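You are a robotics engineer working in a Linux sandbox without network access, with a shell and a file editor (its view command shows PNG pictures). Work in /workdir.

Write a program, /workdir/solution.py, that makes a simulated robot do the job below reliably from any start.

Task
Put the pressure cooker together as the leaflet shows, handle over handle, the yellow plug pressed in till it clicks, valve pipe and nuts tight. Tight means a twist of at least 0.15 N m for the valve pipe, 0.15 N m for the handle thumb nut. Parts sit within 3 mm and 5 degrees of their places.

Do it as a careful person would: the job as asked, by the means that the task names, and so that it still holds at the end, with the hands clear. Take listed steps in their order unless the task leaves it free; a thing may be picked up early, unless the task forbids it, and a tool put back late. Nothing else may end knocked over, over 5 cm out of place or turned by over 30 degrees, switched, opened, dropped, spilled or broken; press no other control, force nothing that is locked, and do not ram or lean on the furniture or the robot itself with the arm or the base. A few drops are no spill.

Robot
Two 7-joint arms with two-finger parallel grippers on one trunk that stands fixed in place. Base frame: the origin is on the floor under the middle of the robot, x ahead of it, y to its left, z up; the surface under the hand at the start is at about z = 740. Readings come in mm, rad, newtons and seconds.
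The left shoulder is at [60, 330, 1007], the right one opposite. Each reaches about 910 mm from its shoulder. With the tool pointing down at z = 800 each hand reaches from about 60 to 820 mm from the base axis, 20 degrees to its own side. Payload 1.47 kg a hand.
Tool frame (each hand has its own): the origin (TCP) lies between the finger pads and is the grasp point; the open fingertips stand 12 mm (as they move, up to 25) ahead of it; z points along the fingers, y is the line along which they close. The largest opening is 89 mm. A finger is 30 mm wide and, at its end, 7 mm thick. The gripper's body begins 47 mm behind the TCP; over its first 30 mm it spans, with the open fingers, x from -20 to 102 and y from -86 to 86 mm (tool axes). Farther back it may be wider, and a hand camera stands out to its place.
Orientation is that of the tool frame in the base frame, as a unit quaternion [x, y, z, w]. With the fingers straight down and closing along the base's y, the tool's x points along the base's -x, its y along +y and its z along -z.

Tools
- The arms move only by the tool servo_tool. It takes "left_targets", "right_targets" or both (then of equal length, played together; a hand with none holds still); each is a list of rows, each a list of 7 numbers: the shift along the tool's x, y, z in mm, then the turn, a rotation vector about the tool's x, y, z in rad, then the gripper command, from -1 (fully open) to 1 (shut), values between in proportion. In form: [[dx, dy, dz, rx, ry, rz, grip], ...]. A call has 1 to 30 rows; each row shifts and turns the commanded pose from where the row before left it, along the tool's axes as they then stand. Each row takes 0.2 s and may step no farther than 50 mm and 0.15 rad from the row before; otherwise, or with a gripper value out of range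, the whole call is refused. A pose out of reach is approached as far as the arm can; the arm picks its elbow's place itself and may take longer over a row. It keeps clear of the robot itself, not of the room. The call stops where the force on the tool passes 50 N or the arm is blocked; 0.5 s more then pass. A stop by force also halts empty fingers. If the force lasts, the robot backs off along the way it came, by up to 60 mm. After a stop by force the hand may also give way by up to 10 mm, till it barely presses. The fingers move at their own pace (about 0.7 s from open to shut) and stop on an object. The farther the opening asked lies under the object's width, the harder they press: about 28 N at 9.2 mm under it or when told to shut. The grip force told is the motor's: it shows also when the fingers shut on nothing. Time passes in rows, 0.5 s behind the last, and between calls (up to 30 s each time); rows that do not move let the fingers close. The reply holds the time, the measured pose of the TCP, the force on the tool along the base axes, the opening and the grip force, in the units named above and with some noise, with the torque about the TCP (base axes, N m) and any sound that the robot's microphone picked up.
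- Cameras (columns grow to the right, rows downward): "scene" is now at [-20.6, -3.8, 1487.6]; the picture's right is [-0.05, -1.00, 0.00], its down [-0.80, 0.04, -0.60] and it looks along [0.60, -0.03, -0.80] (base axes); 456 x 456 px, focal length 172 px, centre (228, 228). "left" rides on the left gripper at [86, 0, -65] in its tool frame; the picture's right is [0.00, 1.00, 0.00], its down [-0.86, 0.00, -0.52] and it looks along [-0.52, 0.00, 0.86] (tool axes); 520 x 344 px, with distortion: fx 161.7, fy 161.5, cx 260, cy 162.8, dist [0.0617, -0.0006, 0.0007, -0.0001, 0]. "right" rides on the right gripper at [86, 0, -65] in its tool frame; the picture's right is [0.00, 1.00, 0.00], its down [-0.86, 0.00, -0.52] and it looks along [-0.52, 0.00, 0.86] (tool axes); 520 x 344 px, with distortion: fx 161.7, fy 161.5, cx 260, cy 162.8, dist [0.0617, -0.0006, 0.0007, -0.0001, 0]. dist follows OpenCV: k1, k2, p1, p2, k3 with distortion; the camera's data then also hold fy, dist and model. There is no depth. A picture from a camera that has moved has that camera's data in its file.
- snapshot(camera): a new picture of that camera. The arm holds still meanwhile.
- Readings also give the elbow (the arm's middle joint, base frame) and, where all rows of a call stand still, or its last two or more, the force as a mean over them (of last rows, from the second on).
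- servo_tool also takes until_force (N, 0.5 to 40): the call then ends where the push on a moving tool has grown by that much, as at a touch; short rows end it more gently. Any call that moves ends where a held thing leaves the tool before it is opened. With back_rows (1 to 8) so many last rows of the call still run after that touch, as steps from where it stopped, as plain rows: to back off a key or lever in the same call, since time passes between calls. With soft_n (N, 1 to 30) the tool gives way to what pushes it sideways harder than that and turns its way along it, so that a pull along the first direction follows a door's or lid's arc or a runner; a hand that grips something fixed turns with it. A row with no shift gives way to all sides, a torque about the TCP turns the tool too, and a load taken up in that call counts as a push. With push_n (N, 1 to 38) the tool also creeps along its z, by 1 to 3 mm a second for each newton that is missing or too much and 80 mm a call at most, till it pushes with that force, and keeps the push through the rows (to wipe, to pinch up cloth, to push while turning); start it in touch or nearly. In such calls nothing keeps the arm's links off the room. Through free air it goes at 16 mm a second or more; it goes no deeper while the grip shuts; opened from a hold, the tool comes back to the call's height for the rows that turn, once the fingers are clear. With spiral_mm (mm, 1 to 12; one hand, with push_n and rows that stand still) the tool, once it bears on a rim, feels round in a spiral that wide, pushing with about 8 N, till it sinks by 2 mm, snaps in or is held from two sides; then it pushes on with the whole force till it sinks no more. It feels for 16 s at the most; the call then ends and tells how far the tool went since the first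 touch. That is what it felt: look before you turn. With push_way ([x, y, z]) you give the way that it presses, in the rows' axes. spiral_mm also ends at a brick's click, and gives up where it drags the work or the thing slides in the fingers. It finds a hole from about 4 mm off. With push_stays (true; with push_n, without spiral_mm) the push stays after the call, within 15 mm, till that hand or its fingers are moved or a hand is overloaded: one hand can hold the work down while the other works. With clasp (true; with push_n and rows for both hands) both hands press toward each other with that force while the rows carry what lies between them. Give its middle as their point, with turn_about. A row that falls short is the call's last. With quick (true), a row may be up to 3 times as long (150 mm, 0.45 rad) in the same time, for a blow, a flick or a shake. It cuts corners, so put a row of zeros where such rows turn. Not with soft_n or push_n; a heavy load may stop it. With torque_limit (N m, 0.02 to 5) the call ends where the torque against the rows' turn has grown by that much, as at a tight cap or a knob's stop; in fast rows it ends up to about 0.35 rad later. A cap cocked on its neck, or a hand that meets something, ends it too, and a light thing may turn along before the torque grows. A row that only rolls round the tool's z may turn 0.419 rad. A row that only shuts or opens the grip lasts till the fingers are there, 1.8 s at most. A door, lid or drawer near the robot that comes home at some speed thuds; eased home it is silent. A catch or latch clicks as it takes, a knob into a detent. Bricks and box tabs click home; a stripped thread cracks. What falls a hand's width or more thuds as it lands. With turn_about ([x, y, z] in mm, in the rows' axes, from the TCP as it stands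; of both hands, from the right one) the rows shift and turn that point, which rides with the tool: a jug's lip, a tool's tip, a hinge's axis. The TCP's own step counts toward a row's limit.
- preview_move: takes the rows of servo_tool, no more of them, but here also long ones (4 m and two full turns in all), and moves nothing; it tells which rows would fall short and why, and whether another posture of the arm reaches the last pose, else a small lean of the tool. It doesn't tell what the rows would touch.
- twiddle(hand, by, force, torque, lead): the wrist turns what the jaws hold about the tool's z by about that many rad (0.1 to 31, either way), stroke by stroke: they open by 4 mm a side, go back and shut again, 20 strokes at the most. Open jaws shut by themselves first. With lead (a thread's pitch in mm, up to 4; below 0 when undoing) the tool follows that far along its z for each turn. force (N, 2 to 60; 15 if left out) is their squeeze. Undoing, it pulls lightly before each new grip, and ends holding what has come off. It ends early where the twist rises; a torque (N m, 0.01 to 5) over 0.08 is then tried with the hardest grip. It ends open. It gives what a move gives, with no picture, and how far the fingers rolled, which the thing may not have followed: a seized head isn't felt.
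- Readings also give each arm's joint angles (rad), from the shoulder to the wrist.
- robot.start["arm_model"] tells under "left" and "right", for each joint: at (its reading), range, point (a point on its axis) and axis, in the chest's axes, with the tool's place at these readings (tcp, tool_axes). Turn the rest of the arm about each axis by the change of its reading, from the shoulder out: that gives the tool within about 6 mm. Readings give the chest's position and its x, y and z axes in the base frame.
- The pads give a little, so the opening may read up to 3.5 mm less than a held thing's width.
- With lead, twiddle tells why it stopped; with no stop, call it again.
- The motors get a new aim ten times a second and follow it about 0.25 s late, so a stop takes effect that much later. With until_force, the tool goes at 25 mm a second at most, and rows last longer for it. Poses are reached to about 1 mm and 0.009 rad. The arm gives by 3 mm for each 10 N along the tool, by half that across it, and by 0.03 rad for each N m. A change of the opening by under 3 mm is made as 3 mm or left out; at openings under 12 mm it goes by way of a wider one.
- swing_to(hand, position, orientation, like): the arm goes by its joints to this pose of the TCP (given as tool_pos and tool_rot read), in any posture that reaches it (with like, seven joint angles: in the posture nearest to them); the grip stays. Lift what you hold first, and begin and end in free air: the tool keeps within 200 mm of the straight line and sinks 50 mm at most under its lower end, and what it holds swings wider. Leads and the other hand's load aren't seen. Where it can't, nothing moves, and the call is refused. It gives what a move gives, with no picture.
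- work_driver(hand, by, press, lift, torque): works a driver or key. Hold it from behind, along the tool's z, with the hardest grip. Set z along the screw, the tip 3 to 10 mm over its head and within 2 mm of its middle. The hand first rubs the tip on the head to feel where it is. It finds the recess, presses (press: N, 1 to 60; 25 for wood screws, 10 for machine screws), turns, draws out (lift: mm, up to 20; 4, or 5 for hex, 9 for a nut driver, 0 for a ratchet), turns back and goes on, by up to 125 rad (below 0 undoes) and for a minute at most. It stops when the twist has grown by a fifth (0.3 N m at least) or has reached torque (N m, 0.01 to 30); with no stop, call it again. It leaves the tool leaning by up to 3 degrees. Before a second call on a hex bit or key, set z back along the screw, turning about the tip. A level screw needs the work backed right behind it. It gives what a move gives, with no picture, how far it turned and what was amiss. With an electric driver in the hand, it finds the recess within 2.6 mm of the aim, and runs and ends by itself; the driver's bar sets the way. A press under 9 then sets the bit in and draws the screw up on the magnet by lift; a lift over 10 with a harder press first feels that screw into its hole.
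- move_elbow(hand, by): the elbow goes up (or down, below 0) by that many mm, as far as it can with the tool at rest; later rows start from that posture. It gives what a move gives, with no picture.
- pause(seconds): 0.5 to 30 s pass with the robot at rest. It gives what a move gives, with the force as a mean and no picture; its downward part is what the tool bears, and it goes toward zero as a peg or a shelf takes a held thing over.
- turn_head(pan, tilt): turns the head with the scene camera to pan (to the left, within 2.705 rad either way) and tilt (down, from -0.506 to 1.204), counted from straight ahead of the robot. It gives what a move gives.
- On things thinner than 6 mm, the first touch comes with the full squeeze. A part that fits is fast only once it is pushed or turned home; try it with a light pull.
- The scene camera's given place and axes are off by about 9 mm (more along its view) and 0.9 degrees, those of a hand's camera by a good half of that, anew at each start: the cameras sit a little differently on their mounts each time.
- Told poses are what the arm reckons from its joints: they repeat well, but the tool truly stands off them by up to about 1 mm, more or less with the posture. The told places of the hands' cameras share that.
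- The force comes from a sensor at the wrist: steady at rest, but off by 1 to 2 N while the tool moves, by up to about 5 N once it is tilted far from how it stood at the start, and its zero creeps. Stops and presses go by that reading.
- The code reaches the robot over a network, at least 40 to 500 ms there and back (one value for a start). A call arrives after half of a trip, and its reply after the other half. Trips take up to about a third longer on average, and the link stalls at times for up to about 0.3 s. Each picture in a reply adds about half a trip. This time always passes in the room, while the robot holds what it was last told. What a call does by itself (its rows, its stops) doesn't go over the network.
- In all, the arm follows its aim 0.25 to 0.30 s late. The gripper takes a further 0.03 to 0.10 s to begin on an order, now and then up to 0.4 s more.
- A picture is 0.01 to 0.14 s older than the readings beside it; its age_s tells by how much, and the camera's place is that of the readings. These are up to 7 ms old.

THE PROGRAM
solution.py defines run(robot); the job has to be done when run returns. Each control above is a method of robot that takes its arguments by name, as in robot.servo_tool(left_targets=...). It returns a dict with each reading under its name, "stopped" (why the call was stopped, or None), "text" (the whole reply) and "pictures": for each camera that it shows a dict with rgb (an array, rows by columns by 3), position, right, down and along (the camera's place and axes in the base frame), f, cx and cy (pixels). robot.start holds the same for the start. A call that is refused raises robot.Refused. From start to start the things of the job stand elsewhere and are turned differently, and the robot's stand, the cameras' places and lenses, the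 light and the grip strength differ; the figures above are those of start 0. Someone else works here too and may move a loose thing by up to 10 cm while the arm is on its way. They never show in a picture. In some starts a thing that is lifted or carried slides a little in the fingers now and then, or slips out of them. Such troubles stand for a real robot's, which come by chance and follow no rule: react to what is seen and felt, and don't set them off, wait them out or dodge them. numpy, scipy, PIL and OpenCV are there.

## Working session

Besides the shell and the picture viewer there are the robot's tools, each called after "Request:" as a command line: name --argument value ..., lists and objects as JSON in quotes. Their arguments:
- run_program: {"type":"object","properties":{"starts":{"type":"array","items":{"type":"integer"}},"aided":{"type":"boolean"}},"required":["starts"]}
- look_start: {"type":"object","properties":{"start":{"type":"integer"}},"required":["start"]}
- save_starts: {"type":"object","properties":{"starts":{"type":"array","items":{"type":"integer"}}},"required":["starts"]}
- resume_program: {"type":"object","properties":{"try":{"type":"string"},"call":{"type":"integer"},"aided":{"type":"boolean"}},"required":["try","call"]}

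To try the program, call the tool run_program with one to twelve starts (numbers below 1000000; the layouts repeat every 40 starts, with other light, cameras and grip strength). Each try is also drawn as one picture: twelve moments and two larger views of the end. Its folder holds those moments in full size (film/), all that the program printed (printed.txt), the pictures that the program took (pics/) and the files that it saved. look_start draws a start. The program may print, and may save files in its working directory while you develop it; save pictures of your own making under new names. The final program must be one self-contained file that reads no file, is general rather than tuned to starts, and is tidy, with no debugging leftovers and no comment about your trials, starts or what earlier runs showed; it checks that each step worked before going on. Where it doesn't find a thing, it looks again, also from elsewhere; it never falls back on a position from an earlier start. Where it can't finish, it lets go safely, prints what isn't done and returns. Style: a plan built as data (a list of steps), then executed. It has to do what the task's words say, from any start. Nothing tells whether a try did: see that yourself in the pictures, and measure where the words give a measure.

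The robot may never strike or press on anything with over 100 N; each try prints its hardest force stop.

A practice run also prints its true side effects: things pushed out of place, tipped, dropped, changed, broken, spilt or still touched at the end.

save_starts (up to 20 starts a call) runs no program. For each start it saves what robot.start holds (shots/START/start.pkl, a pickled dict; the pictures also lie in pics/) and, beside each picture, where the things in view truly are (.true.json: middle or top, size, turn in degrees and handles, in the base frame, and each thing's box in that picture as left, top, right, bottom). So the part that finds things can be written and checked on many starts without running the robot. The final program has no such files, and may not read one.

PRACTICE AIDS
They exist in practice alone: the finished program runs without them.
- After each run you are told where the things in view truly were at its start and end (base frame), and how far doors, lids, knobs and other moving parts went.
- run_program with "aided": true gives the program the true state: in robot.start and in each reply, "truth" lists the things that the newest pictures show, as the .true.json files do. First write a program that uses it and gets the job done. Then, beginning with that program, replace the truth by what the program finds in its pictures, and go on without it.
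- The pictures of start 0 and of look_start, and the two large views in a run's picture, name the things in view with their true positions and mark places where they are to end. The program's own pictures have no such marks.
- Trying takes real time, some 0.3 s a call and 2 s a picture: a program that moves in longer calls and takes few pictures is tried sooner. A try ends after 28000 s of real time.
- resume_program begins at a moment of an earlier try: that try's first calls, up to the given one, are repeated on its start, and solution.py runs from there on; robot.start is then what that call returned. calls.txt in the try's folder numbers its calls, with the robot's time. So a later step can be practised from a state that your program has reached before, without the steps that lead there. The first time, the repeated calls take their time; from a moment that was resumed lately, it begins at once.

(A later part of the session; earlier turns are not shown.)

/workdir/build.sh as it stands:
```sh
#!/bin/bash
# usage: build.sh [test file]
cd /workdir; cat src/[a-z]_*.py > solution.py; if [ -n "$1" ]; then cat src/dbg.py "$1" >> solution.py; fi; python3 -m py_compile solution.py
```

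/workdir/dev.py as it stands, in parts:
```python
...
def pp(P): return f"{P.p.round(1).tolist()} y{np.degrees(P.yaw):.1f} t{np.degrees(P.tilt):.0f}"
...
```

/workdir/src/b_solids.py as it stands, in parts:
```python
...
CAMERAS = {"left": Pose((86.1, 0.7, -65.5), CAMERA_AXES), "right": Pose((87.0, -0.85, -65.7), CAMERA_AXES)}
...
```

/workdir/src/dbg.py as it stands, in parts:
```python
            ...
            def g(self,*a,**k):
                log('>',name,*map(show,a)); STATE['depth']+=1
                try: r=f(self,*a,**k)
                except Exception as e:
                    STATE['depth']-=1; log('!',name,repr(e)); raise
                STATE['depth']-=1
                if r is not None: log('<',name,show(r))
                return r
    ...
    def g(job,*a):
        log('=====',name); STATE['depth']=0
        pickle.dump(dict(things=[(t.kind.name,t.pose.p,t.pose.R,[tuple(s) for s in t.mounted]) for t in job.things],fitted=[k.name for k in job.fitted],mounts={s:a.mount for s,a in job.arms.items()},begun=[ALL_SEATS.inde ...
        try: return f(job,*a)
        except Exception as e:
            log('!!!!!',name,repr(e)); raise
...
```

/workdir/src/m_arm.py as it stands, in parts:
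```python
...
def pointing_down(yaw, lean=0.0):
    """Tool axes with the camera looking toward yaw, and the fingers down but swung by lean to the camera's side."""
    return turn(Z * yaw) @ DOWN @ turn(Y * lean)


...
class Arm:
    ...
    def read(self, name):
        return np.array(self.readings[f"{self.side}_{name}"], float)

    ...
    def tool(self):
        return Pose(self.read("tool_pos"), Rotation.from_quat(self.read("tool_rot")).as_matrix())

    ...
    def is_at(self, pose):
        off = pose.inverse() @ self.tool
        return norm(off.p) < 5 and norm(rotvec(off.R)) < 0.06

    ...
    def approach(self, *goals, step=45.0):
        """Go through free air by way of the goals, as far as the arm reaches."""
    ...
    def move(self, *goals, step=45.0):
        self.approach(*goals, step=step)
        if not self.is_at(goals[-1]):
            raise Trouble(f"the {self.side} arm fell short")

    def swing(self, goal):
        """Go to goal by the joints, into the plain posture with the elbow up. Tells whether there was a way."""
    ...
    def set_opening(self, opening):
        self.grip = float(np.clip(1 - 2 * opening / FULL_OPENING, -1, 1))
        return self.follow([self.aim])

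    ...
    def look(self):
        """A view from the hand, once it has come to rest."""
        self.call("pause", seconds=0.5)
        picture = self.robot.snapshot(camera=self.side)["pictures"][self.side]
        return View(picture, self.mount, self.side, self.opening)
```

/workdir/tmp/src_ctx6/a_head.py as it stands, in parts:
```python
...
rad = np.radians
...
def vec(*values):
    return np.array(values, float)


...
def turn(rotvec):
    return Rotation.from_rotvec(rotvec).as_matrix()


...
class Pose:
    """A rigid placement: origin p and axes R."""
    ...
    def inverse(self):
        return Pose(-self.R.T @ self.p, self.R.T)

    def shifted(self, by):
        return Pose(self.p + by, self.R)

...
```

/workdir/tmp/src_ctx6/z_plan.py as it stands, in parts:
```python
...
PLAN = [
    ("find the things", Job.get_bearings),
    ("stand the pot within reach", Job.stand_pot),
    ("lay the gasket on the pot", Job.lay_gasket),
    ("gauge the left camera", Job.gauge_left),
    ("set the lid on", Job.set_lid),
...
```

View /workdir/tmp/m.png

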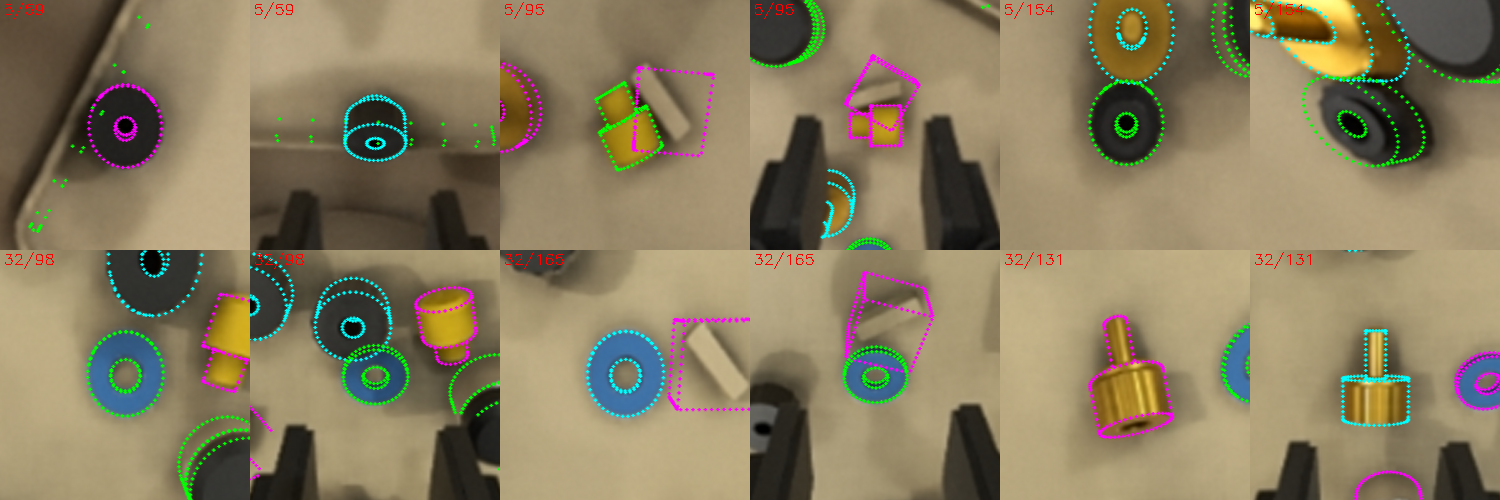

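```bash
cd /workdir && grep "look #165\|look #98" runs/047_start32/log.txt | cut -c1-330; cat > tmp/fg.py <<'EOF'

def fingers(job):
    L,R=job.arms['left'],job.arms['right']
    L.move(Pose((450,330,1050),pointing_down(np.pi)))
    for opening,yaw in ((30,np.pi),(30,np.pi/2),(0,np.pi/2),(46,np.pi/2)):
        R.set_opening(opening); R.move(Pose((520,-70,930),pointing_down(yaw)))
        # the left camera looks along -y, level
        along=-Y; down=-Z; right=np.cross(down,along)
        cam=Pose((520,55,935),np.stack([right,down,along],1))
        cam=cam@Pose(R=turn(X*rad(-22)))
        goal=cam@CAMERAS['left'].inverse()
        if not L.is_at(goal):
            L.approach(goal.shifted(Y*150)); L.approach(goal)
        v=L.look(); pickle.dump((R.tool.p,R.tool.R,R.opening),open(f'r{STATE["n"]}.pkl','wb')); print(STATE['n'],pp(L.tool),pp(goal),R.opening)
        L.approach(goal.shifted(Y*150))
PLAN[:]=[('fingers',fingers)]
TRIES=1
EOF
python3 - <<'EOF'
exec(open('/workdir/dev.py').read())
along=-Y; down=-Z; right=np.cross(down,along)
for a in (-22,0,22):
    cam=Pose((520,55,935),np.stack([right,down,along],1))@Pose(R=turn(X*rad(a))); g=cam@CAMERAS['left'].inverse(); print(a,g.p,g.R[:,2],g.R[:,0], g@vec(0,0,12))
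EOF
```

```text
 912.2    look #98 right [593.3, -322.5, 801.5] y-29.7 t180 w 32.0 | washer[601,-328,745]y108t180 weight[575,-360,757]y-90t0 plug[609,-357,752]y76t90 pipe[547,-286,755]y-81t90 nut[627,-333,752]y11t0 nut[646,-312,752]y90t0
1616.7   look #165 right [598.3, -370.9, 800.3] y-74.8 t180 w 37.6 | washer[599,-371,745]y42t180 weight[496,-354,757]y155t0 plug[534,-395,752]y-110t90 pipe[567,-299,753]y140t116 nut[686,-353,752]y11t0 nut[632,-350,752]y89t0
-22 [520.71 -23.35 860.4 ] [ 0.   -0.99  0.16] [-0.    0.16  0.99] [520.71 -35.2  862.31]
0 [520.71 -45.59 895.18] [ 0.   -0.86  0.52] [-0.    0.52  0.86] [520.71 -55.86 901.39]
22 [520.71 -53.18 935.76] [ 0.  -0.6  0.8] [-0.   0.8  0.6] [520.71 -60.38 945.37]
```

```bash
cd /workdir && cat > tmp/fg.py <<'EOF'

def fingers(job):
    L,R=job.arms['left'],job.arms['right']
    axes=np.stack([Z,np.cross(-Y,Z),-Y],1)
    goal=Pose((480,-5,985),axes)
    R.move(Pose((480,-200,1090),pointing_down(np.pi)))
    L.move(Pose((450,330,1050),pointing_down(np.pi)))
    L.swing(goal.shifted(Y*100)); L.approach(goal)
    for opening,yaw in ((30,np.pi),(30,np.pi/2),(0,np.pi/2),(46,np.pi/2)):
        R.set_opening(opening); R.approach(Pose((480,-130,1090),pointing_down(yaw))); R.approach(Pose((480,-55,1080),pointing_down(yaw)))
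        v=L.look(); pickle.dump((R.tool.p,R.tool.R,R.opening),open(f'r{STATE["n"]}.pkl','wb')); print(STATE['n'],pp(L.tool),pp(R.tool),R.opening)
PLAN[:]=[('fingers',fingers),('x',lambda j:0)]
TRIES=1
EOF
./build.sh tmp/fg.py
```

```text
(no output)
```

Request:
run_program --starts '[32]' --aided true

```text
start 32: the program ran to its end; ended at 46 s after 26 calls; force stops 0; side effects: none; picture: runs/048_start32/film.png
truly, at the start (base frame, mm): small pressure cooker pot middle [622.0, -53.0, 805.0], turned -3.0 degrees; lid gasket middle [665.0, -335.0, 756.0], turned -90.0 degrees; small pressure cooker lid middle [653.0, 365.0, 767.0], turned 109.0 degrees; valve washer middle [690.0, -300.0, 753.0], turned -90.0 degrees; valve weight middle [625.0, -335.0, 757.0], turned -90.0 degrees; lid handle middle [469.0, 356.0, 753.0], turned -90.0 degrees; safety plug middle [517.0, -289.0, 752.0], turned 8.0 degrees; valve pipe middle [685.0, -370.0, 759.0], turned -90.0 degrees; handle thumb nut middle [509.0, -184.0, 748.0], turned -2.0 degrees; handle thumb nut middle [521.0, -329.0, 752.0], turned 119.0 degrees
truly, at the end (base frame, mm): small pressure cooker pot middle [622.0, -53.0, 805.0], turned -3.0 degrees; lid gasket middle [665.0, -335.0, 756.0], turned -90.0 degrees; small pressure cooker lid middle [653.0, 365.0, 767.0], turned 109.0 degrees; valve washer middle [690.0, -300.0, 753.0], turned -90.0 degrees; valve weight middle [625.0, -335.0, 757.0], turned -90.0 degrees; lid handle middle [469.0, 356.0, 753.0], turned -90.0 degrees; safety plug middle [517.0, -289.0, 752.0], turned 8.0 degrees; valve pipe middle [685.0, -370.0, 759.0], turned -90.0 degrees; handle thumb nut middle [509.0, -184.0, 748.0], turned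 -2.0 degrees; handle thumb nut middle [521.0, -329.0, 752.0], turned 119.0 degrees; beige tray middle [615.0, -335.0, 746.0], turned -90.0 degrees; brown tray middle [600.0, 341.0, 746.0], turned -91.0 degrees
1 [479.8, -4.7, 985.3] y0.0 t90 [479.9, -55.3, 1080.6] y0.1 t180 30.0
2 [479.8, -4.7, 985.4] y0.0 t90 [479.7, -54.9, 1079.9] y-89.8 t180 30.0
3 [479.8, -4.7, 985.4] y0.0 t90 [479.6, -54.9, 1079.9] y-89.8 t180 0.0
4 [479.8, -4.4, 985.4] y-45.0 t90 [480.0, -54.7, 1080.1] y-89.8 t180 45.5
The pressure cooker is put together.
```

```bash
cd /workdir; ls; ls tmp | head -100; wc -l src/*.py; cat tmp/fg.py; cat dev.py
```

```text
__pycache__
build.sh
dev.py
lg.sh
lib0.py
mont.py
pics
runs
shots
solution.py
src
start0
tmp
truthlib.py
vis0.py
M.pkl
NOM.pkl
blk.py
cov.py
drop.py
e1.py
e2.py
e3.py
e4.py
e5.py
ed.py
fg.py
fl.py
g1.py
g2.py
g3.py
g4.py
g5.py
g6.py
g7.py
g8.py
held.py
jo.py
jumps.py
lay.py
lay2.py
m.png
m2.png
ml.npy
mr.npy
o0.txt
o1.txt
pecks.py
q1.py
q2.py
q3.py
q4.py
q5.py
q6.py
slips.py
sp.py
sp2.pkl
sp2.py
src_ctx3
src_ctx4
src_ctx5
src_ctx6
t1.py
t10.py
t11.py
t12.py
t13.py
t2.py
t3.py
t4.py
t5.py
t6.py
t7.py
t8.py
t9.py
w1.py
w2.py
x0.py
x1.py
   86 src/a_head.py
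  232 src/b_solids.py
  183 src/c_view.py
   72 src/d_ring.py
  107 src/dbg.py
  215 src/e_find.py
  186 src/m_arm.py
  270 src/n_bench.py
  237 src/o_hands.py
  354 src/p_steps.py
   48 src/z_plan.py
 1990 total

def fingers(job):
    L,R=job.arms['left'],job.arms['right']
    axes=np.stack([Z,np.cross(-Y,Z),-Y],1)
    goal=Pose((480,-5,985),axes)
    R.move(Pose((480,-200,1090),pointing_down(np.pi)))
    L.move(Pose((450,330,1050),pointing_down(np.pi)))
    L.swing(goal.shifted(Y*100)); L.approach(goal)
    for opening,yaw in ((30,np.pi),(30,np.pi/2),(0,np.pi/2),(46,np.pi/2)):
        R.set_opening(opening); R.approach(Pose((480,-130,1090),pointing_down(yaw))); R.approach(Pose((480,-55,1080),pointing_down(yaw)))
        v=L.look(); pickle.dump((R.tool.p,R.tool.R,R.opening),open(f'r{STATE["n"]}.pkl','wb')); print(STATE['n'],pp(L.tool),pp(R.tool),R.opening)
PLAN[:]=[('fingers',fingers),('x',lambda j:0)]
TRIES=1
import glob,pickle,json,sys,os
for f in sorted(glob.glob('/workdir/src/[a-z]_*.py')): exec(compile(open(f).read(),f,'exec'))
from PIL import Image
np.set_printoptions(precision=2,suppress=True,linewidth=160)
def pic(path):
    if path.endswith('.pkl'): return pickle.load(open(path,'rb'))[0]
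    d=json.load(open(path[:-4]+'.json')); d={k:(np.array(v) if isinstance(v,list) else v) for k,v in d.items()}
    d['rgb']=np.array(Image.open(path).convert('RGB')); return d
def draw(view,items,centre=None,half=None,size=600,gain=1.0,flip=True):
    """items: list of (solids,pose[,others]) or arrays of 3D points"""
    P=[]
    for it in items:
        if isinstance(it,np.ndarray): P.append(view.project(it.reshape(-1,3)))
        else:
            pts,_=view.outline(*it); P.append(view.project(it[1]@pts))
    A=np.concatenate(P) if P else np.zeros((0,2))
    if centre is None: c=(np.nanmin(A,0)+np.nanmax(A,0))/2
    else: c=view.project(np.array(centre,float)) if len(centre)==3 else np.array(centre,float)
    if half is None: half=np.nanmax(np.abs(A-c))*1.15+4
    s=size/(2*half)*(-1 if flip else 1)
    M=np.array([[s,0,size/2-s*c[0]],[0,s,size/2-s*c[1]]])
    im=np.clip(255*(np.clip(cv2.warpAffine(view.rgb,M,(size,size),flags=cv2.INTER_CUBIC),0,255)/255)**(1/gain),0,255).astype(np.uint8)
    for k,a in enumerate(P):
        for q in a:
            if np.isfinite(q).all(): cv2.circle(im,tuple(np.round((M[:,:2]@q+M[:,2])*16).astype(int).clip(-99999,99999).tolist()),18,[(0,255,0),(255,0,255),(0,255,255)][k%3],-1,cv2.LINE_AA,4)
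    return im
def sheet(ims,cols,out='/workdir/tmp/m.png'):
    h=max(i.shape[0] for i in ims); w=max(i.shape[1] for i in ims)
    W=np.zeros((h*((len(ims)+cols-1)//cols),w*cols,3),np.uint8)
    for i,im in enumerate(ims): W[(i//cols)*h:(i//cols)*h+im.shape[0],(i%cols)*w:(i%cols)*w+im.shape[1]]=im
    Image.fromarray(W).save(out)
def gfit(pics,model,x0,reaches=(4,3,2,1.5,1.5),prior=None,mount=None,verbose=True):
    """model(x)->list of (solids,pose); mount(x)->6 vector. shapes may depend on x."""
    x=np.array(x0,float)
    for reach in reaches:
        obs=[]
        for p in pics:
            v=View(p,mount(x))
            for k,(solids,pose) in enumerate(model(x)):
                eye=pose.inverse()@v.camera.p
                pts,tg=map(np.concatenate,zip(*[e for s in solids for e in s.edges(eye)]))
                keep=v.shows(pose@pts,[(solids,pose)])
                if keep.sum()<3: continue
                uv,n=v.normals(pose,pts[keep],tg[keep]); off,st=v.snap(uv,n,reach)
                J=[]
                for i in range(len(x)):
                    y=x.copy(); y[i]+=1e-4; s2,p2=model(y)[k]
                    q=np.concatenate([e[0] for s in s2 for e in s.edges(eye)])
                    J.append(((View(p,mount(y)).project(p2@q[keep])-uv)*n).sum(1)/1e-4 if len(q)==len(pts) else np.zeros(len(uv)))
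                obs.append((np.array(J).T,off,np.sqrt(st/(st+25))))
        J,off,w=map(np.concatenate,zip(*obs)); ok=np.isfinite(J).all(1); J,off,w=J[ok],off[ok],w[ok]
        pr=np.array(prior,float)
        r=least_squares(lambda d:np.r_[w*(J@d-off),(x+d-x0)/pr*.3],np.zeros(len(x)),loss='cauchy',f_scale=reach/6)
        x=x+r.x
    if verbose: print('n',len(off),'med',np.median(np.abs(J@r.x-off)).round(2))
    return x

def view(path,mount=np.zeros(6),side=None):
    p=pic(path); return View(p,p.get('mount',mount),p.get('side',side),p.get('opening',88.8))
KINDS={k.name:k for k in (*TRAYS,RESTS,POT,GASKET,LID,HANDLE,*SMALL)}
def vw(run,s,n):
    p,t=pickle.load(open(f'/workdir/runs/{run:03d}_start{s}/v{n:03d}.pkl','rb'))
    v=View(p,p['mount'],p['side'],p['opening']); v.p=p; v.truth=t or []; v.arm_tool=Pose(*p['tool'])
    v.things=[Thing(KINDS[n],Pose(q,R),tuple((Tube if len(s)==5 else Box)(*s) for s in m)) for n,q,R,m in p['things']]
    return v
FULL={'pot':'small pressure cooker pot','gasket':'lid gasket','lid':'small pressure cooker lid','washer':'valve washer','weight':'valve weight','handle':'lid handle','plug':'safety plug','valve pipe':'valve pipe','nut':'handle thumb nut'}
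def tr(v,kind): return [t for t in v.truth if t['name']==FULL[kind.name]]
def tpose(v,kind):
    t=tr(v,kind)
    if not t: return None
    t=t[0]; a=rad(t['yaw']); off={'pot':(70.5,65),'lid':(23.5,23.5),'handle':(158,9),'gasket':(0,4)}[kind.name]
    return upright(vec(*t['centre'])-off[0]*toward(a)-Z*off[1],a)
def pp(P): return f"{P.p.round(1).tolist()} y{np.degrees(P.yaw):.1f} t{np.degrees(P.tilt):.0f}"
class FakeRobot:
    def __init__(s,start): s.start=start
def job_at(run,s,index=None,n=None):
    j=Job(FakeRobot(pickle.load(open(f'/workdir/shots/{s%40}/start.pkl','rb')) if os.path.exists(f'/workdir/shots/{s%40}/start.pkl') else pickle.load(open('/workdir/shots/0/start.pkl','rb'))))
    st=pickle.load(open(f'/workdir/runs/{run:03d}_start{s}/state_{index}.pkl','rb')) if n is None else vw(run,s,n).p
    j.things=[Thing(KINDS[n],Pose(q,R),tuple((Tube if len(s)==5 else Box)(*s) for s in m)) for n,q,R,m in st['things']]
    j.fitted=[KINDS[n] for n in st['fitted']]; return j
```

```bash
cd /workdir; cat src/a_head.py src/b_solids.py
```

```text
"""Assemble the pressure cooker as its leaflet shows.

Lengths are in mm, forces in N, angles in rad unless a name says otherwise.
"""
from collections import namedtuple
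from dataclasses import dataclass, field
from functools import lru_cache
from itertools import product

import cv2
import numpy as np
from scipy.optimize import least_squares
from scipy.spatial.transform import Rotation

# ---------------------------------------------------------------- geometry

X, Y, Z = np.eye(3)
rad = np.radians
norm = np.linalg.norm


def vec(*values):
    return np.array(values, float)


def unit(v):
    return v / np.maximum(norm(v, axis=-1, keepdims=True), 1e-9)


def turn(rotvec):
    return Rotation.from_rotvec(rotvec).as_matrix()


def rotvec(matrix):
    return Rotation.from_matrix(matrix).as_rotvec()


def wrap(angle):
    return (angle + np.pi) % (2 * np.pi) - np.pi


def heading(v):
    return float(np.arctan2(v[1], v[0]))


def toward(angle):
    return vec(np.cos(angle), np.sin(angle), 0)


class Pose:
    """A rigid placement: origin p and axes R."""

    def __init__(self, p=(0, 0, 0), R=np.eye(3)):
        self.p, self.R = np.array(p, float), np.array(R, float)

    def __matmul__(self, other):
        if isinstance(other, Pose):
            return Pose(self.p + self.R @ other.p, self.R @ other.R)
        return self.p + np.asarray(other, float) @ self.R.T

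    def inverse(self):
        return Pose(-self.R.T @ self.p, self.R.T)

    def shifted(self, by):
        return Pose(self.p + by, self.R)

    def nudged(self, by):
        """The pose moved by a shift and a rotation vector in its own axes."""
        return self @ Pose(by[:3], turn(by[3:]))

    @property
    def yaw(self):
        return heading(self.R[:, 0])

    @property
    def tilt(self):
        return float(np.arccos(np.clip(self.R[2, 2], -1, 1)))


def upright(p, yaw=0.0):
    return Pose(p, turn(Z * yaw))


def degrees(first, last, step):
    return rad(np.arange(first, last + step / 2, step))


# ---------------------------------------------------------------- solids

SKIN = 0.1


def slab(start, way, low, high):
    """The stretch of start + t * way, for t from 0 to 1, that lies between low and high."""
    way = np.where(np.abs(way) < 1e-9, 1e-9, way)
    a, b = (low + SKIN - start) / way, (high - SKIN - start) / way
    return np.maximum(np.minimum(a, b), 0), np.minimum(np.maximum(a, b), 1)


def segment(a, b):
    """Points along a straight edge, and their tangents."""
    count = int(np.clip(norm(b - a) / 1.6, 1, 24))
    share = (np.arange(count)[:, None] + 0.5) / count
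    return a + share * (b - a), np.tile(unit(b - a), (count, 1))


def circle(centre, radius):
    """Points round a level circle, and their tangents."""
    a = np.linspace(0, 2 * np.pi, int(np.clip(4 * radius, 20, 120)), endpoint=False)
    out = np.stack([np.cos(a), np.sin(a), 0 * a], 1)
    return centre + radius * out, np.cross(Z, out)


def distance(excess):
    """The signed distance to a solid, from how far points lie beyond each of its bounds."""
    return norm(np.maximum(excess, 0), axis=-1) + np.minimum(excess.max(-1), 0)


class Tube(namedtuple("Tube", "inner outer low high x", defaults=(0.0,))):
    """An upright tube or rod, with its axis at (x, 0)."""

    def hides(self, pts, eye):
        way = eye - pts
        t0, t1 = slab(pts[..., 2], way[..., 2], self.low, self.high)
        start, way = pts[..., :2] - (self.x, 0), way[..., :2]
        nearest = np.clip(-(start * way).sum(-1) / ((way * way).sum(-1) + 1e-9), t0, t1)
        r0, r1, least = (norm(start + way * t[..., None], axis=-1) for t in (t0, t1, nearest))
        return (t0 < t1) & (least < self.outer - SKIN) & (np.maximum(r0, r1) > self.inner + SKIN)

    def gap(self, pts):
        r = norm(pts[:, :2] - (self.x, 0), axis=1)
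        return distance(np.stack([np.maximum(r - self.outer, self.inner - r if self.inner else -self.outer),
                                  np.maximum(self.low - pts[:, 2], pts[:, 2] - self.high)], 1))

    def moved(self, x, z):
        return Tube(self.inner, self.outer, self.low + z, self.high + z, self.x + x)

    def edges(self, eye):
        """Its circles, and its sides as seen from eye."""
        axis = X * self.x
        found = [circle(axis + Z * z, r) for r in (self.inner, self.outer) if r for z in (self.low, self.high)]
        gap = norm((eye - axis)[:2])
        if gap > 1.2 * self.outer:
            for side in (-1, 1):
                foot = axis + self.outer * toward(heading(eye - axis) + side * np.arccos(self.outer / gap))
                found.append(segment(foot + Z * self.low, foot + Z * self.high))
        return found


class Box(namedtuple("Box", "x0 x1 y0 y1 low high")):
    def hides(self, pts, eye):
        t0, t1 = slab(pts, eye - pts, np.array(self[::2]), np.array(self[1::2]))
        return t0.max(-1) < t1.min(-1)

    def gap(self, pts):
        return distance(np.maximum(np.array(self[::2]) - pts, pts - np.array(self[1::2])))

    def moved(self, x, z):
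        return Box(*(np.array(self) + (x, x, 0, 0, z, z)))

    def edges(self, eye):
        xs, ys, zs = self[:2], self[2:4], self[4:]
        return ([segment(vec(xs[0], y, z), vec(xs[1], y, z)) for y in ys for z in zs]
                + [segment(vec(x, ys[0], z), vec(x, ys[1], z)) for x in xs for z in zs]
                + [segment(vec(x, y, zs[0]), vec(x, y, zs[1])) for x in xs for y in ys])


def hidden(solids, pose, pts, eye):
    """Which of the points the solids at pose hide from eye."""
    back = pose.inverse()
    pts, eye = back @ pts, back @ eye
    return np.any([solid.hides(pts, eye) for solid in solids], 0)


@lru_cache(maxsize=256)
def wireframe(solids):
    return np.concatenate([pts for solid in solids for pts, _ in solid.edges(vec(1000, 0, 0))])


def separation(solids, pose, others, other_pose, far=40.0):
    """The distance between two groups of solids, up to far; below zero where they overlap."""
    least, there = far, pose.inverse() @ other_pose
    for these, those, placed in ((solids, others, there), (others, solids, there.inverse())):
        pts, bounds = placed @ wireframe(those), wireframe(these)
        pts = pts[((pts > bounds.min(0) - far) & (pts < bounds.max(0) + far)).all(1)]
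        if len(pts):
            least = min(least, *(solid.gap(pts).min() for solid in these))
    return float(least)


# ---------------------------------------------------------------- the robot's hand

FULL_OPENING = 88.8
FINGER = 15.0  # half a finger's width
CAMERA_AXES = turn([-0.4260, -0.4259, 1.5285])
CAMERAS = {"left": Pose((86.1, 0.7, -65.5), CAMERA_AXES), "right": Pose((87.0, -0.85, -65.7), CAMERA_AXES)}
CAMERA_AND_WRIST = (Box(25, 102, -25, 25, -110, -47), Box(-45, 50, -55, 55, -260, -77))


def tip_length(opening):
    """How far the fingertips stand ahead of the TCP at this opening."""
    return float(np.interp(opening, [0, 11, 22, 36, 53, 71, 89], [24.5, 25.0, 24.9, 24.2, 22.1, 18.1, 12.0]))


def hand_solids(opening, margin=0.0):
    """Boxes round the fingers and the gripper's body, in the tool frame."""
    half, tip, wide = round(opening) / 2, tip_length(round(opening)), FINGER + margin
    boxes = [Box(-22, 30, -86, 86, -105, -47 + margin)]
    for side in (-1, 1):
        boxes += [Box(-wide, wide, *sorted((side * (half + 0.5), side * (half + 8 + margin))), -50, tip),
                  Box(-wide - 3, wide + 5, *sorted((side * (half + 2), side * (half + 45))), -50, tip - 33)]
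    return tuple(boxes)


# ---------------------------------------------------------------- the things
# Each has its origin under its middle. Pot, lid and handle have theirs on the
# cooker's axis, with x along the handles.

TABLE = 740.0
TRAY_FLOOR, TRAY_RIM, STAND = 4.0, 12.0, 8.0
FLANGE, LIP, LID_SEAT = 117.0, 123.0, 113.3
BOSS_TOP, STEM_TOP = 35.6, 47.0
SOCKET_X, SOCKET_TOP = -50.0, 29.3
BRACKET_TOP, STUD_TOP, STUDS_X = 17.0, 42.0, (94.0, 136.0)
TAB_TOP = 12.0
WASHER_STAND = vec(75, 35, 0)


def yellow(rgb, table):
    r, g, b = np.moveaxis(rgb, -1, 0)
    glint = (g > 1.25 * table[1]) & (g - b > 2 * np.abs(r - g) + 26)
    return glint | (g - b > 0.33 * (g + b) + 4)


def blue(rgb, table):
    return rgb[..., 2] - rgb[..., 0] > 0.14 * (rgb[..., 2] + rgb[..., 0]) + 8


def black(rgb, table):
    red, _, blue_share = np.moveaxis(rgb / table, -1, 0)
    greyer_than_shade = blue_share > red * np.interp(red, (0.3, 0.42, 0.6), (0.8, 1.06, 1.2))
    return (red < 0.68) & (blue_share < 1.05) & greyer_than_shade & ~blue(rgb, table)


def grey(rgb, table):
    """Black plastic or bare steel."""
    red, _, blue_share = np.moveaxis(rgb / table, -1, 0)
    near_blue = cv2.dilate(blue(rgb, table).astype(np.uint8), np.ones((7, 7))) > 0
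    return black(rgb, table) | (blue_share > 1.27 * red) & ~near_blue


@dataclass(frozen=True, eq=False)
class Kind:
    """A kind of thing. The solids in the slice telling have this tint.

    Small round parts are held with the fingertips at the height hold.
    """
    name: str
    solids: tuple
    tint: object = None
    hold: float = 0.0
    telling: slice = field(default_factory=lambda: slice(None))

    @property
    def body(self):
        """The thickest of its solids."""
        return max(self.solids, key=lambda solid: solid.outer)

    @property
    def width(self):
        return 2 * self.body.outer

    @property
    def height(self):
        return max(solid.high for solid in self.solids)


def tray_rims(half):
    return (Box(-150, 150, -half, 3 - half, TRAY_FLOOR, TRAY_RIM), Box(-150, 150, half - 3, half, TRAY_FLOOR, TRAY_RIM),
            Box(-165, -162, -100, 100, TRAY_FLOOR, TRAY_RIM), Box(162, 165, -100, 100, TRAY_FLOOR, TRAY_RIM))


TRAYS = Kind("tray of the gasket", tray_rims(115)), Kind("tray of the lid", tray_rims(120))
RESTS = Kind("rests", (Box(66, 84, 26, 44, 0, TRAY_FLOOR + STAND),
                       *(Box(x - 10, x + 10, y - 10, y + 10, 0, 20) for x in (-13, 113) for y in (-63, 63))))
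POT = Kind("pot", (Tube(80, 83.3, 0, LIP), Tube(83.3, 94.3, FLANGE - 3, FLANGE),
                   Box(83, 150, -12, 12, 98, 111), Box(150, 234, -13.7, 13.7, 98, 129.5)), black, telling=slice(3, 4))
GASKET = Kind("gasket", (Tube(85.7, 93.4, 0, 8),))
LID = Kind("lid", (Tube(0, 99.2, 0, 13.5), Tube(0, 96.5, 13.5, 16.5), Tube(0, 14, 22, BOSS_TOP),
                   Tube(0, 3.9, BOSS_TOP, STEM_TOP - 1), Tube(5.6, 8.6, 20, SOCKET_TOP, SOCKET_X),
                   Box(80.3, 145.9, -13, 13, 14.5, BRACKET_TOP),
                   *(Tube(0, 2.8, BRACKET_TOP, STUD_TOP - 0.5, x) for x in STUDS_X)))
HANDLE = Kind("handle", (Box(82.3, 150, -13.8, 13.8, 0, TAB_TOP), Box(150, 234, -13, 13, 0, 17),
                         *(Tube(3.55, 3.6, TAB_TOP - 0.01, TAB_TOP, x) for x in STUDS_X)), black, telling=slice(1))
PLUG = Kind("plug", (Tube(0, 4.7, 0, 8), Tube(0, 7.9, 8, 19.5)), yellow, 10.0)
WASHER = Kind("washer", (Tube(4.3, 10.9, 0, 3),), blue)
PIPE = Kind("valve pipe", (Tube(0, 10.9, 0, 13.7), Tube(0, 3.3, 13.7, 29.3)), yellow, 4.0)
WEIGHT = Kind("weight", (Tube(0, 13.9, 0, 16), Tube(0, 13.8, 16, 24.5)), black, 10.0, slice(1, None))
NUT = Kind("nut", (Tube(0, 6.8, 0, 5), Tube(3, 10.5, 5, 16)), black, 8.0)
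SMALL = (PLUG, WASHER, PIPE, WEIGHT, NUT)


@dataclass(eq=False)
class Thing:
    """A thing at a pose, with the solids of what has been mounted on it."""
    kind: Kind
    pose: Pose
    mounted: tuple = ()
    inspected: bool = False

    @property
    def solids(self):
        return self.kind.solids + self.mounted

    @property
    def middle(self):
        pts = wireframe(self.kind.solids)
        return self.pose @ ((pts.min(0) + pts.max(0)) / 2)
```

```bash
cd /workdir; cat src/c_view.py src/d_ring.py
```

```text
# ---------------------------------------------------------------- pictures

def sample(image, uv, how=cv2.INTER_LINEAR):
    """The image's values at the pixel places uv, of any shape; zero outside."""
    flat = np.nan_to_num(uv, nan=-99).astype(np.float32).reshape(-1, 2)
    count = len(flat)
    flat = np.concatenate([flat, np.zeros((-count % 1024, 2), np.float32)]).reshape(-1, 1024, 2)
    got = cv2.remap(image, flat, None, how)
    return got.reshape(-1, *image.shape[2:])[:count].reshape(*uv.shape[:-1], *image.shape[2:])


class View:
    """One picture with its camera. mount corrects the told pose of the camera."""

    def __init__(self, picture, mount=np.zeros(6), side=None, opening=FULL_OPENING):
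        axes = np.stack([picture[key] for key in ("right", "down", "along")], 1)
        self.told = Pose(picture["position"], Rotation.from_matrix(axes).as_matrix())
        self.camera = self.told.nudged(mount)
        self.focal = vec(picture["f"], picture.get("fy", picture["f"]))
        self.centre = vec(picture["cx"], picture["cy"]) - 0.5
        self.dist = picture.get("dist", np.zeros(5))
        self.rgb = picture["rgb"].astype(np.float32)
        self.grounds, self.masks = {}, {}
        self.tool = self.told @ CAMERAS[side].inverse() if side else None
        self.covers = [(hand_solids(opening, 2.0), self.tool)] if side else []

    def shows(self, pts, covers=()):
        """Which points lie in the picture, with neither the hand nor one of the covers before them."""
        uv = np.nan_to_num(self.project(pts), nan=-1)
        seen = ((uv > 3) & (uv < np.array(self.rgb.shape[1::-1]) - 4)).all(-1)
        for solids, pose in (*self.covers, *covers):
            seen &= ~hidden(solids, pose, pts, self.camera.p)
        return seen

    def project(self, pts):
        local = self.camera.inverse() @ pts
        depth = np.where(local[..., 2] > 5, local[..., 2], np.nan)
        x, y = local[..., 0] / depth, local[..., 1] / depth
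        k1, k2, p1, p2, k3 = self.dist
        r2 = np.minimum(x * x + y * y, 8)
        k = 1 + r2 * (k1 + r2 * (k2 + r2 * k3))
        bent = np.stack([x * k + 2 * p1 * x * y + p2 * (r2 + 2 * x * x),
                         y * k + 2 * p2 * x * y + p1 * (r2 + 2 * y * y)], -1)
        return bent * self.focal + self.centre

    def outline(self, solids, pose, covers=()):
        """The edges of the solids at pose that show here: points and tangents in their own frame."""
        eye = pose.inverse() @ self.camera.p
        pts, tangents = map(np.concatenate, zip(*[edge for solid in solids for edge in solid.edges(eye)]))
        seen = self.shows(pose @ pts, [(solids, pose), *covers])
        return pts[seen], tangents[seen]

    def sparse_outline(self, solids, pose, covers, count):
        """The outline thinned to count points at most, and a weight that falls to zero as little of it shows."""
        pts, tangents = self.outline(solids, pose, covers)
        weight = (len(pts) >= 10) * len(pts) / (len(pts) + 0.08 * len(wireframe(solids)))
        return pts[::1 + len(pts) // count], tangents[::1 + len(pts) // count], weight

    def normals(self, pose, pts, tangents):
        """Where the points of an outline lie in the picture, and its normals there."""
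        uv = self.project(pose @ pts)
        along = unit(self.project(pose @ (pts + 0.2 * tangents)) - uv)
        return uv, along[..., ::-1] * (1, -1)

    def snap(self, uv, normals, reach):
        """The clearest edge along each normal within reach pixels: its offset and its strength."""
        offsets = np.arange(-reach - 0.5, reach + 0.51, 0.25)
        across = uv[:, None] + normals[:, None] * offsets[:, None]
        side = normals[:, None, ::-1] * (0.7, -0.7)
        profile = sum(sample(self.rgb, across + k * side, cv2.INTER_CUBIC) for k in (-1, 0, 1)) / 3
        slope = norm(profile[:, 4:] - profile[:, :-4], axis=-1)
        offsets = offsets[2:-2]
        peaks = (slope[:, 1:-1] >= slope[:, :-2]) & (slope[:, 1:-1] > slope[:, 2:])
        merit = peaks * np.sqrt(slope[:, 1:-1]) * np.exp(-0.5 * (offsets[1:-1] / reach) ** 2)
        best, rows = merit.argmax(1) + 1, np.arange(len(uv))
        a, b, c = (slope[rows, best + k] for k in (-1, 0, 1))
        fine = np.clip(0.5 * (a - c) / np.minimum(a - 2 * b + c, -1e-6), -0.5, 0.5)
        return offsets[best] + 0.25 * fine, b * peaks.any(1)

    def rays(self, uv):
        """Unit rays through the pixel places, in the camera's axes."""
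        bent = (uv - self.centre) / self.focal
        flat = cv2.undistortPointsIter(bent.reshape(-1, 1, 2).astype(float), np.eye(3), np.asarray(self.dist, float), None, None,
                                       (cv2.TERM_CRITERIA_COUNT, 30, 0)).reshape(-1, 2)
        return unit(np.c_[flat, np.ones(len(flat))])

    def on_level(self, uv, z):
        """Where the rays through the pixel places meet the height z."""
        rays = self.rays(uv) @ self.camera.R.T
        return self.camera.p + rays * ((z - self.camera.p[2]) / np.minimum(rays[:, 2:], -1e-3))

    def ground(self, z):
        """For each pixel, where its ray meets the height z."""
        if z not in self.grounds:
            shape = self.rgb.shape
            self.grounds[z] = self.on_level(np.indices(shape[:2])[::-1].reshape(2, -1).T, z).reshape(shape)
        return self.grounds[z]

    def clarity(self, uv, normals):
        """From 0 to 1: how clearly an edge with this normal runs through each pixel place."""
        if not hasattr(self, "tensor"):
            smooth = cv2.GaussianBlur(self.rgb, (0, 0), 0.7)
            gx, gy = (cv2.Sobel(smooth, -1, *axis, scale=1 / 8) for axis in ((1, 0), (0, 1)))
            self.tensor = np.stack([(gx * gx).sum(2), (gx * gy).sum(2), (gy * gy).sum(2)], -1)
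        xx, xy, yy = np.moveaxis(sample(self.tensor, uv), -1, 0)
        nx, ny = normals[..., 0], normals[..., 1]
        across = np.maximum(xx * nx * nx + 2 * xy * nx * ny + yy * ny * ny, 0)
        slope = np.maximum(np.sqrt(across) - 1.2 * np.sqrt(np.maximum(xx + yy - across, 0)), 0)
        return slope / (slope + 12)


def search(view, solids, poses, span, step, covers=(), count=400):
    """Of the poses, each shifted level by up to span, the one whose edges show best; and how well."""
    ticks = np.arange(-span, span + step / 2, step)
    shifts = np.stack([*np.meshgrid(ticks, ticks), np.zeros((len(ticks),) * 2)], -1).reshape(-1, 3)
    best = (0.0, poses[0])
    for pose in poses:
        pts, tangents, weight = view.sparse_outline(solids, pose, covers, count)
        if weight:
            normals = view.normals(pose, pts, tangents)[1]
            scores = weight * view.clarity(view.project((pose @ pts) + shifts[:, None]), normals).mean(1)
            if scores.max() > best[0]:
                best = (float(scores.max()), pose.shifted(shifts[scores.argmax()]))
    return best[::-1]


TURNS = degrees(-180, 179.5, 0.5).reshape(-1, 12)


def score_turns(view, solids, pose, covers):
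    """How well the edges of the solids show when pose is turned about its z by each of TURNS."""
    scores = np.zeros(TURNS.shape)
    for row, angles in zip(scores, TURNS):
        pts, tangents, weight = view.sparse_outline(solids, pose @ upright(np.zeros(3), angles.mean()), covers, 300)
        if weight:
            turns = turn(angles[:, None] * Z).transpose(0, 2, 1)
            row += weight * view.clarity(*view.normals(pose, pts @ turns, tangents @ turns)).mean(1)
    return scores


LEVEL = vec(5, 5, 0, 0, 0, 0)
LEVEL_TURNED = vec(5, 5, 0, 0, 0, 0.2)
LOOSE = vec(8, 8, 6, 0.12, 0.12, 0.2)


def fit(views, solids, pose, freedom, reaches=(2.5, 1.8, 1.3), covers=(), axes=np.eye(3), pivot=np.zeros(3)):
    """Move the solids onto their edges in the views.

    freedom is how far they may shift along and turn about the axes, round pivot.
    Returns the pose and the share of the edge points that found an edge.
    """
    free, start, amounts, share = freedom > 0, pose, np.zeros(np.count_nonzero(freedom)), 0.0
    frame = Pose(start @ pivot, axes)

    def placed(values):
        change = np.zeros(6)
        change[free] = values * freedom[free]
        return frame.nudged(change) @ frame.inverse() @ start

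    for reach in reaches:
        matches = []
        for view in views:
            pts, tangents = view.outline(solids, pose, covers)
            if len(pts):
                uv, normals = view.normals(pose, pts, tangents)
                offsets, strength = view.snap(uv, normals, reach)
                matches.append((view, pts, uv + normals * offsets[:, None], normals, strength))
        if sum(len(match[1]) for match in matches) < 10:
            return pose, 0.0
        strength = np.concatenate([match[4] for match in matches])

        def gaps(values):
            at = placed(values)
            return np.nan_to_num(np.concatenate([((view.project(at @ pts) - goal) * normals).sum(1)
                                                 for view, pts, goal, normals, _ in matches]))

        amounts = least_squares(lambda values: np.r_[gaps(values) * strength / (strength + 15), 0.3 * values],
                                amounts, loss="cauchy", f_scale=reach / 5, diff_step=1e-4, max_nfev=15).x
        pose = placed(amounts)
        share = float(np.mean((np.abs(gaps(amounts)) < 0.8) & (strength > 6)))
    return pose, share


# ---------------------------------------------------------------- the gasket as a gauge

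def redness(rgb):
    r, g, b = np.moveaxis(rgb, -1, 0)
    return (r - g - np.maximum(g - b, 0)) / (r + 12)


def ring_rim(view, guess):
    """Rays, in the camera's axes, through the outer rim of the red ring that lies near guess."""
    red = (redness(cv2.GaussianBlur(view.rgb, (0, 0), 0.7)) > 0.2).astype(np.uint8)
    contours = [c[::2, 0] for c in cv2.findContours(red, cv2.RETR_LIST, cv2.CHAIN_APPROX_NONE)[0] if len(c) > 40]
    if not contours:
        return np.zeros((0, 3))
    uv = np.concatenate(contours).astype(float)
    soft = cv2.GaussianBlur(red.astype(np.float32), (0, 0), 1.2)
    normals = -unit(np.stack([sample(cv2.Sobel(soft, -1, *axis), uv) for axis in ((1, 0), (0, 1))], 1))
    offsets, strength = view.snap(uv + 0.7 * normals, normals, 1.5)
    uv += (offsets[:, None] + 0.7) * normals
    here, beyond = (view.on_level(uv + k * normals, guess[2] + 6) for k in (0, 1))
    radial = (here - guess) * (1, 1, 0)
    good = ((np.abs(norm(radial, axis=1) - 93) < 22) & ((unit(beyond - here) * unit(radial)).sum(1) > 0.3)
            & (strength > 8) & view.shows(here) & view.shows(here + 6 * unit(radial)))
    return view.rays(uv[good])


def rim_gaps(camera, rays, ring):
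    """By how many pixels each ray misses the outer rim of the gasket at pose ring."""
    corner, local = 2.0, ring.inverse() @ camera
    ways = rays @ local.R.T
    sink = np.minimum(ways[:, 2:], -0.02)
    low, high = (norm((local.p + ways * (z - local.p[2]) / sink)[:, :2], axis=1) for z in (corner, 8 - corner))
    gap = (np.minimum(low, high) - (93.55 - corner)) / np.hypot(1, (high - low) / (8 - 2 * corner)) - corner
    return gap * 160 * sink[:, 0] / (4 - local.p[2])


def solve_mount(views, guess):
    """The camera's true seat on the hand, from views of the gasket lying near guess.

    Returns the correction, the gasket's place, and the worst view's misfit in pixels.
    """
    rims = [ring_rim(view, guess) for view in views]
    if min(map(len, rims)) < 30:
        return np.zeros(6), guess, np.inf
    scale = vec(5, 5, 5, 0.01, 0.01, 0.01, 50, 50, 0.2)

    def gaps(x):
        ring = Pose(vec(x[6], x[7], 0) + guess)
        return [rim_gaps(view.told.nudged(x[:6]), rim, ring) + x[8] for view, rim in zip(views, rims)]

    x = np.zeros(9)
    for width in (3, 0.3):
        x = least_squares(lambda x: np.concatenate([*gaps(x), 0.3 * x / scale]), x,
                          loss="cauchy", f_scale=width, x_scale=scale).x
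    return x[:6], guess + vec(x[6], x[7], 0), max(float(np.median(np.abs(gap))) for gap in gaps(x))


def fit_ring(views, guess, tilting):
    """The gasket's pose near the pose guess, and its misfit in pixels."""
    rims = [ring_rim(view, guess.p) for view in views]
    if min(map(len, rims)) < 30:
        return guess, np.inf
    freedom = vec(20, 20, 10, 0.2, 0.2, 0) if tilting else vec(20, 20, 0, 0, 0, 0)

    def gaps(x):
        return np.concatenate([rim_gaps(view.camera, rim, guess.nudged(x * freedom)) for view, rim in zip(views, rims)])

    x = np.zeros(6)
    for width in (3, 0.3):
        x = least_squares(lambda x: np.r_[gaps(x), 0.2 * x], x, loss="cauchy", f_scale=width).x
    return guess.nudged(x * freedom), float(np.median(np.abs(gaps(x))))
```

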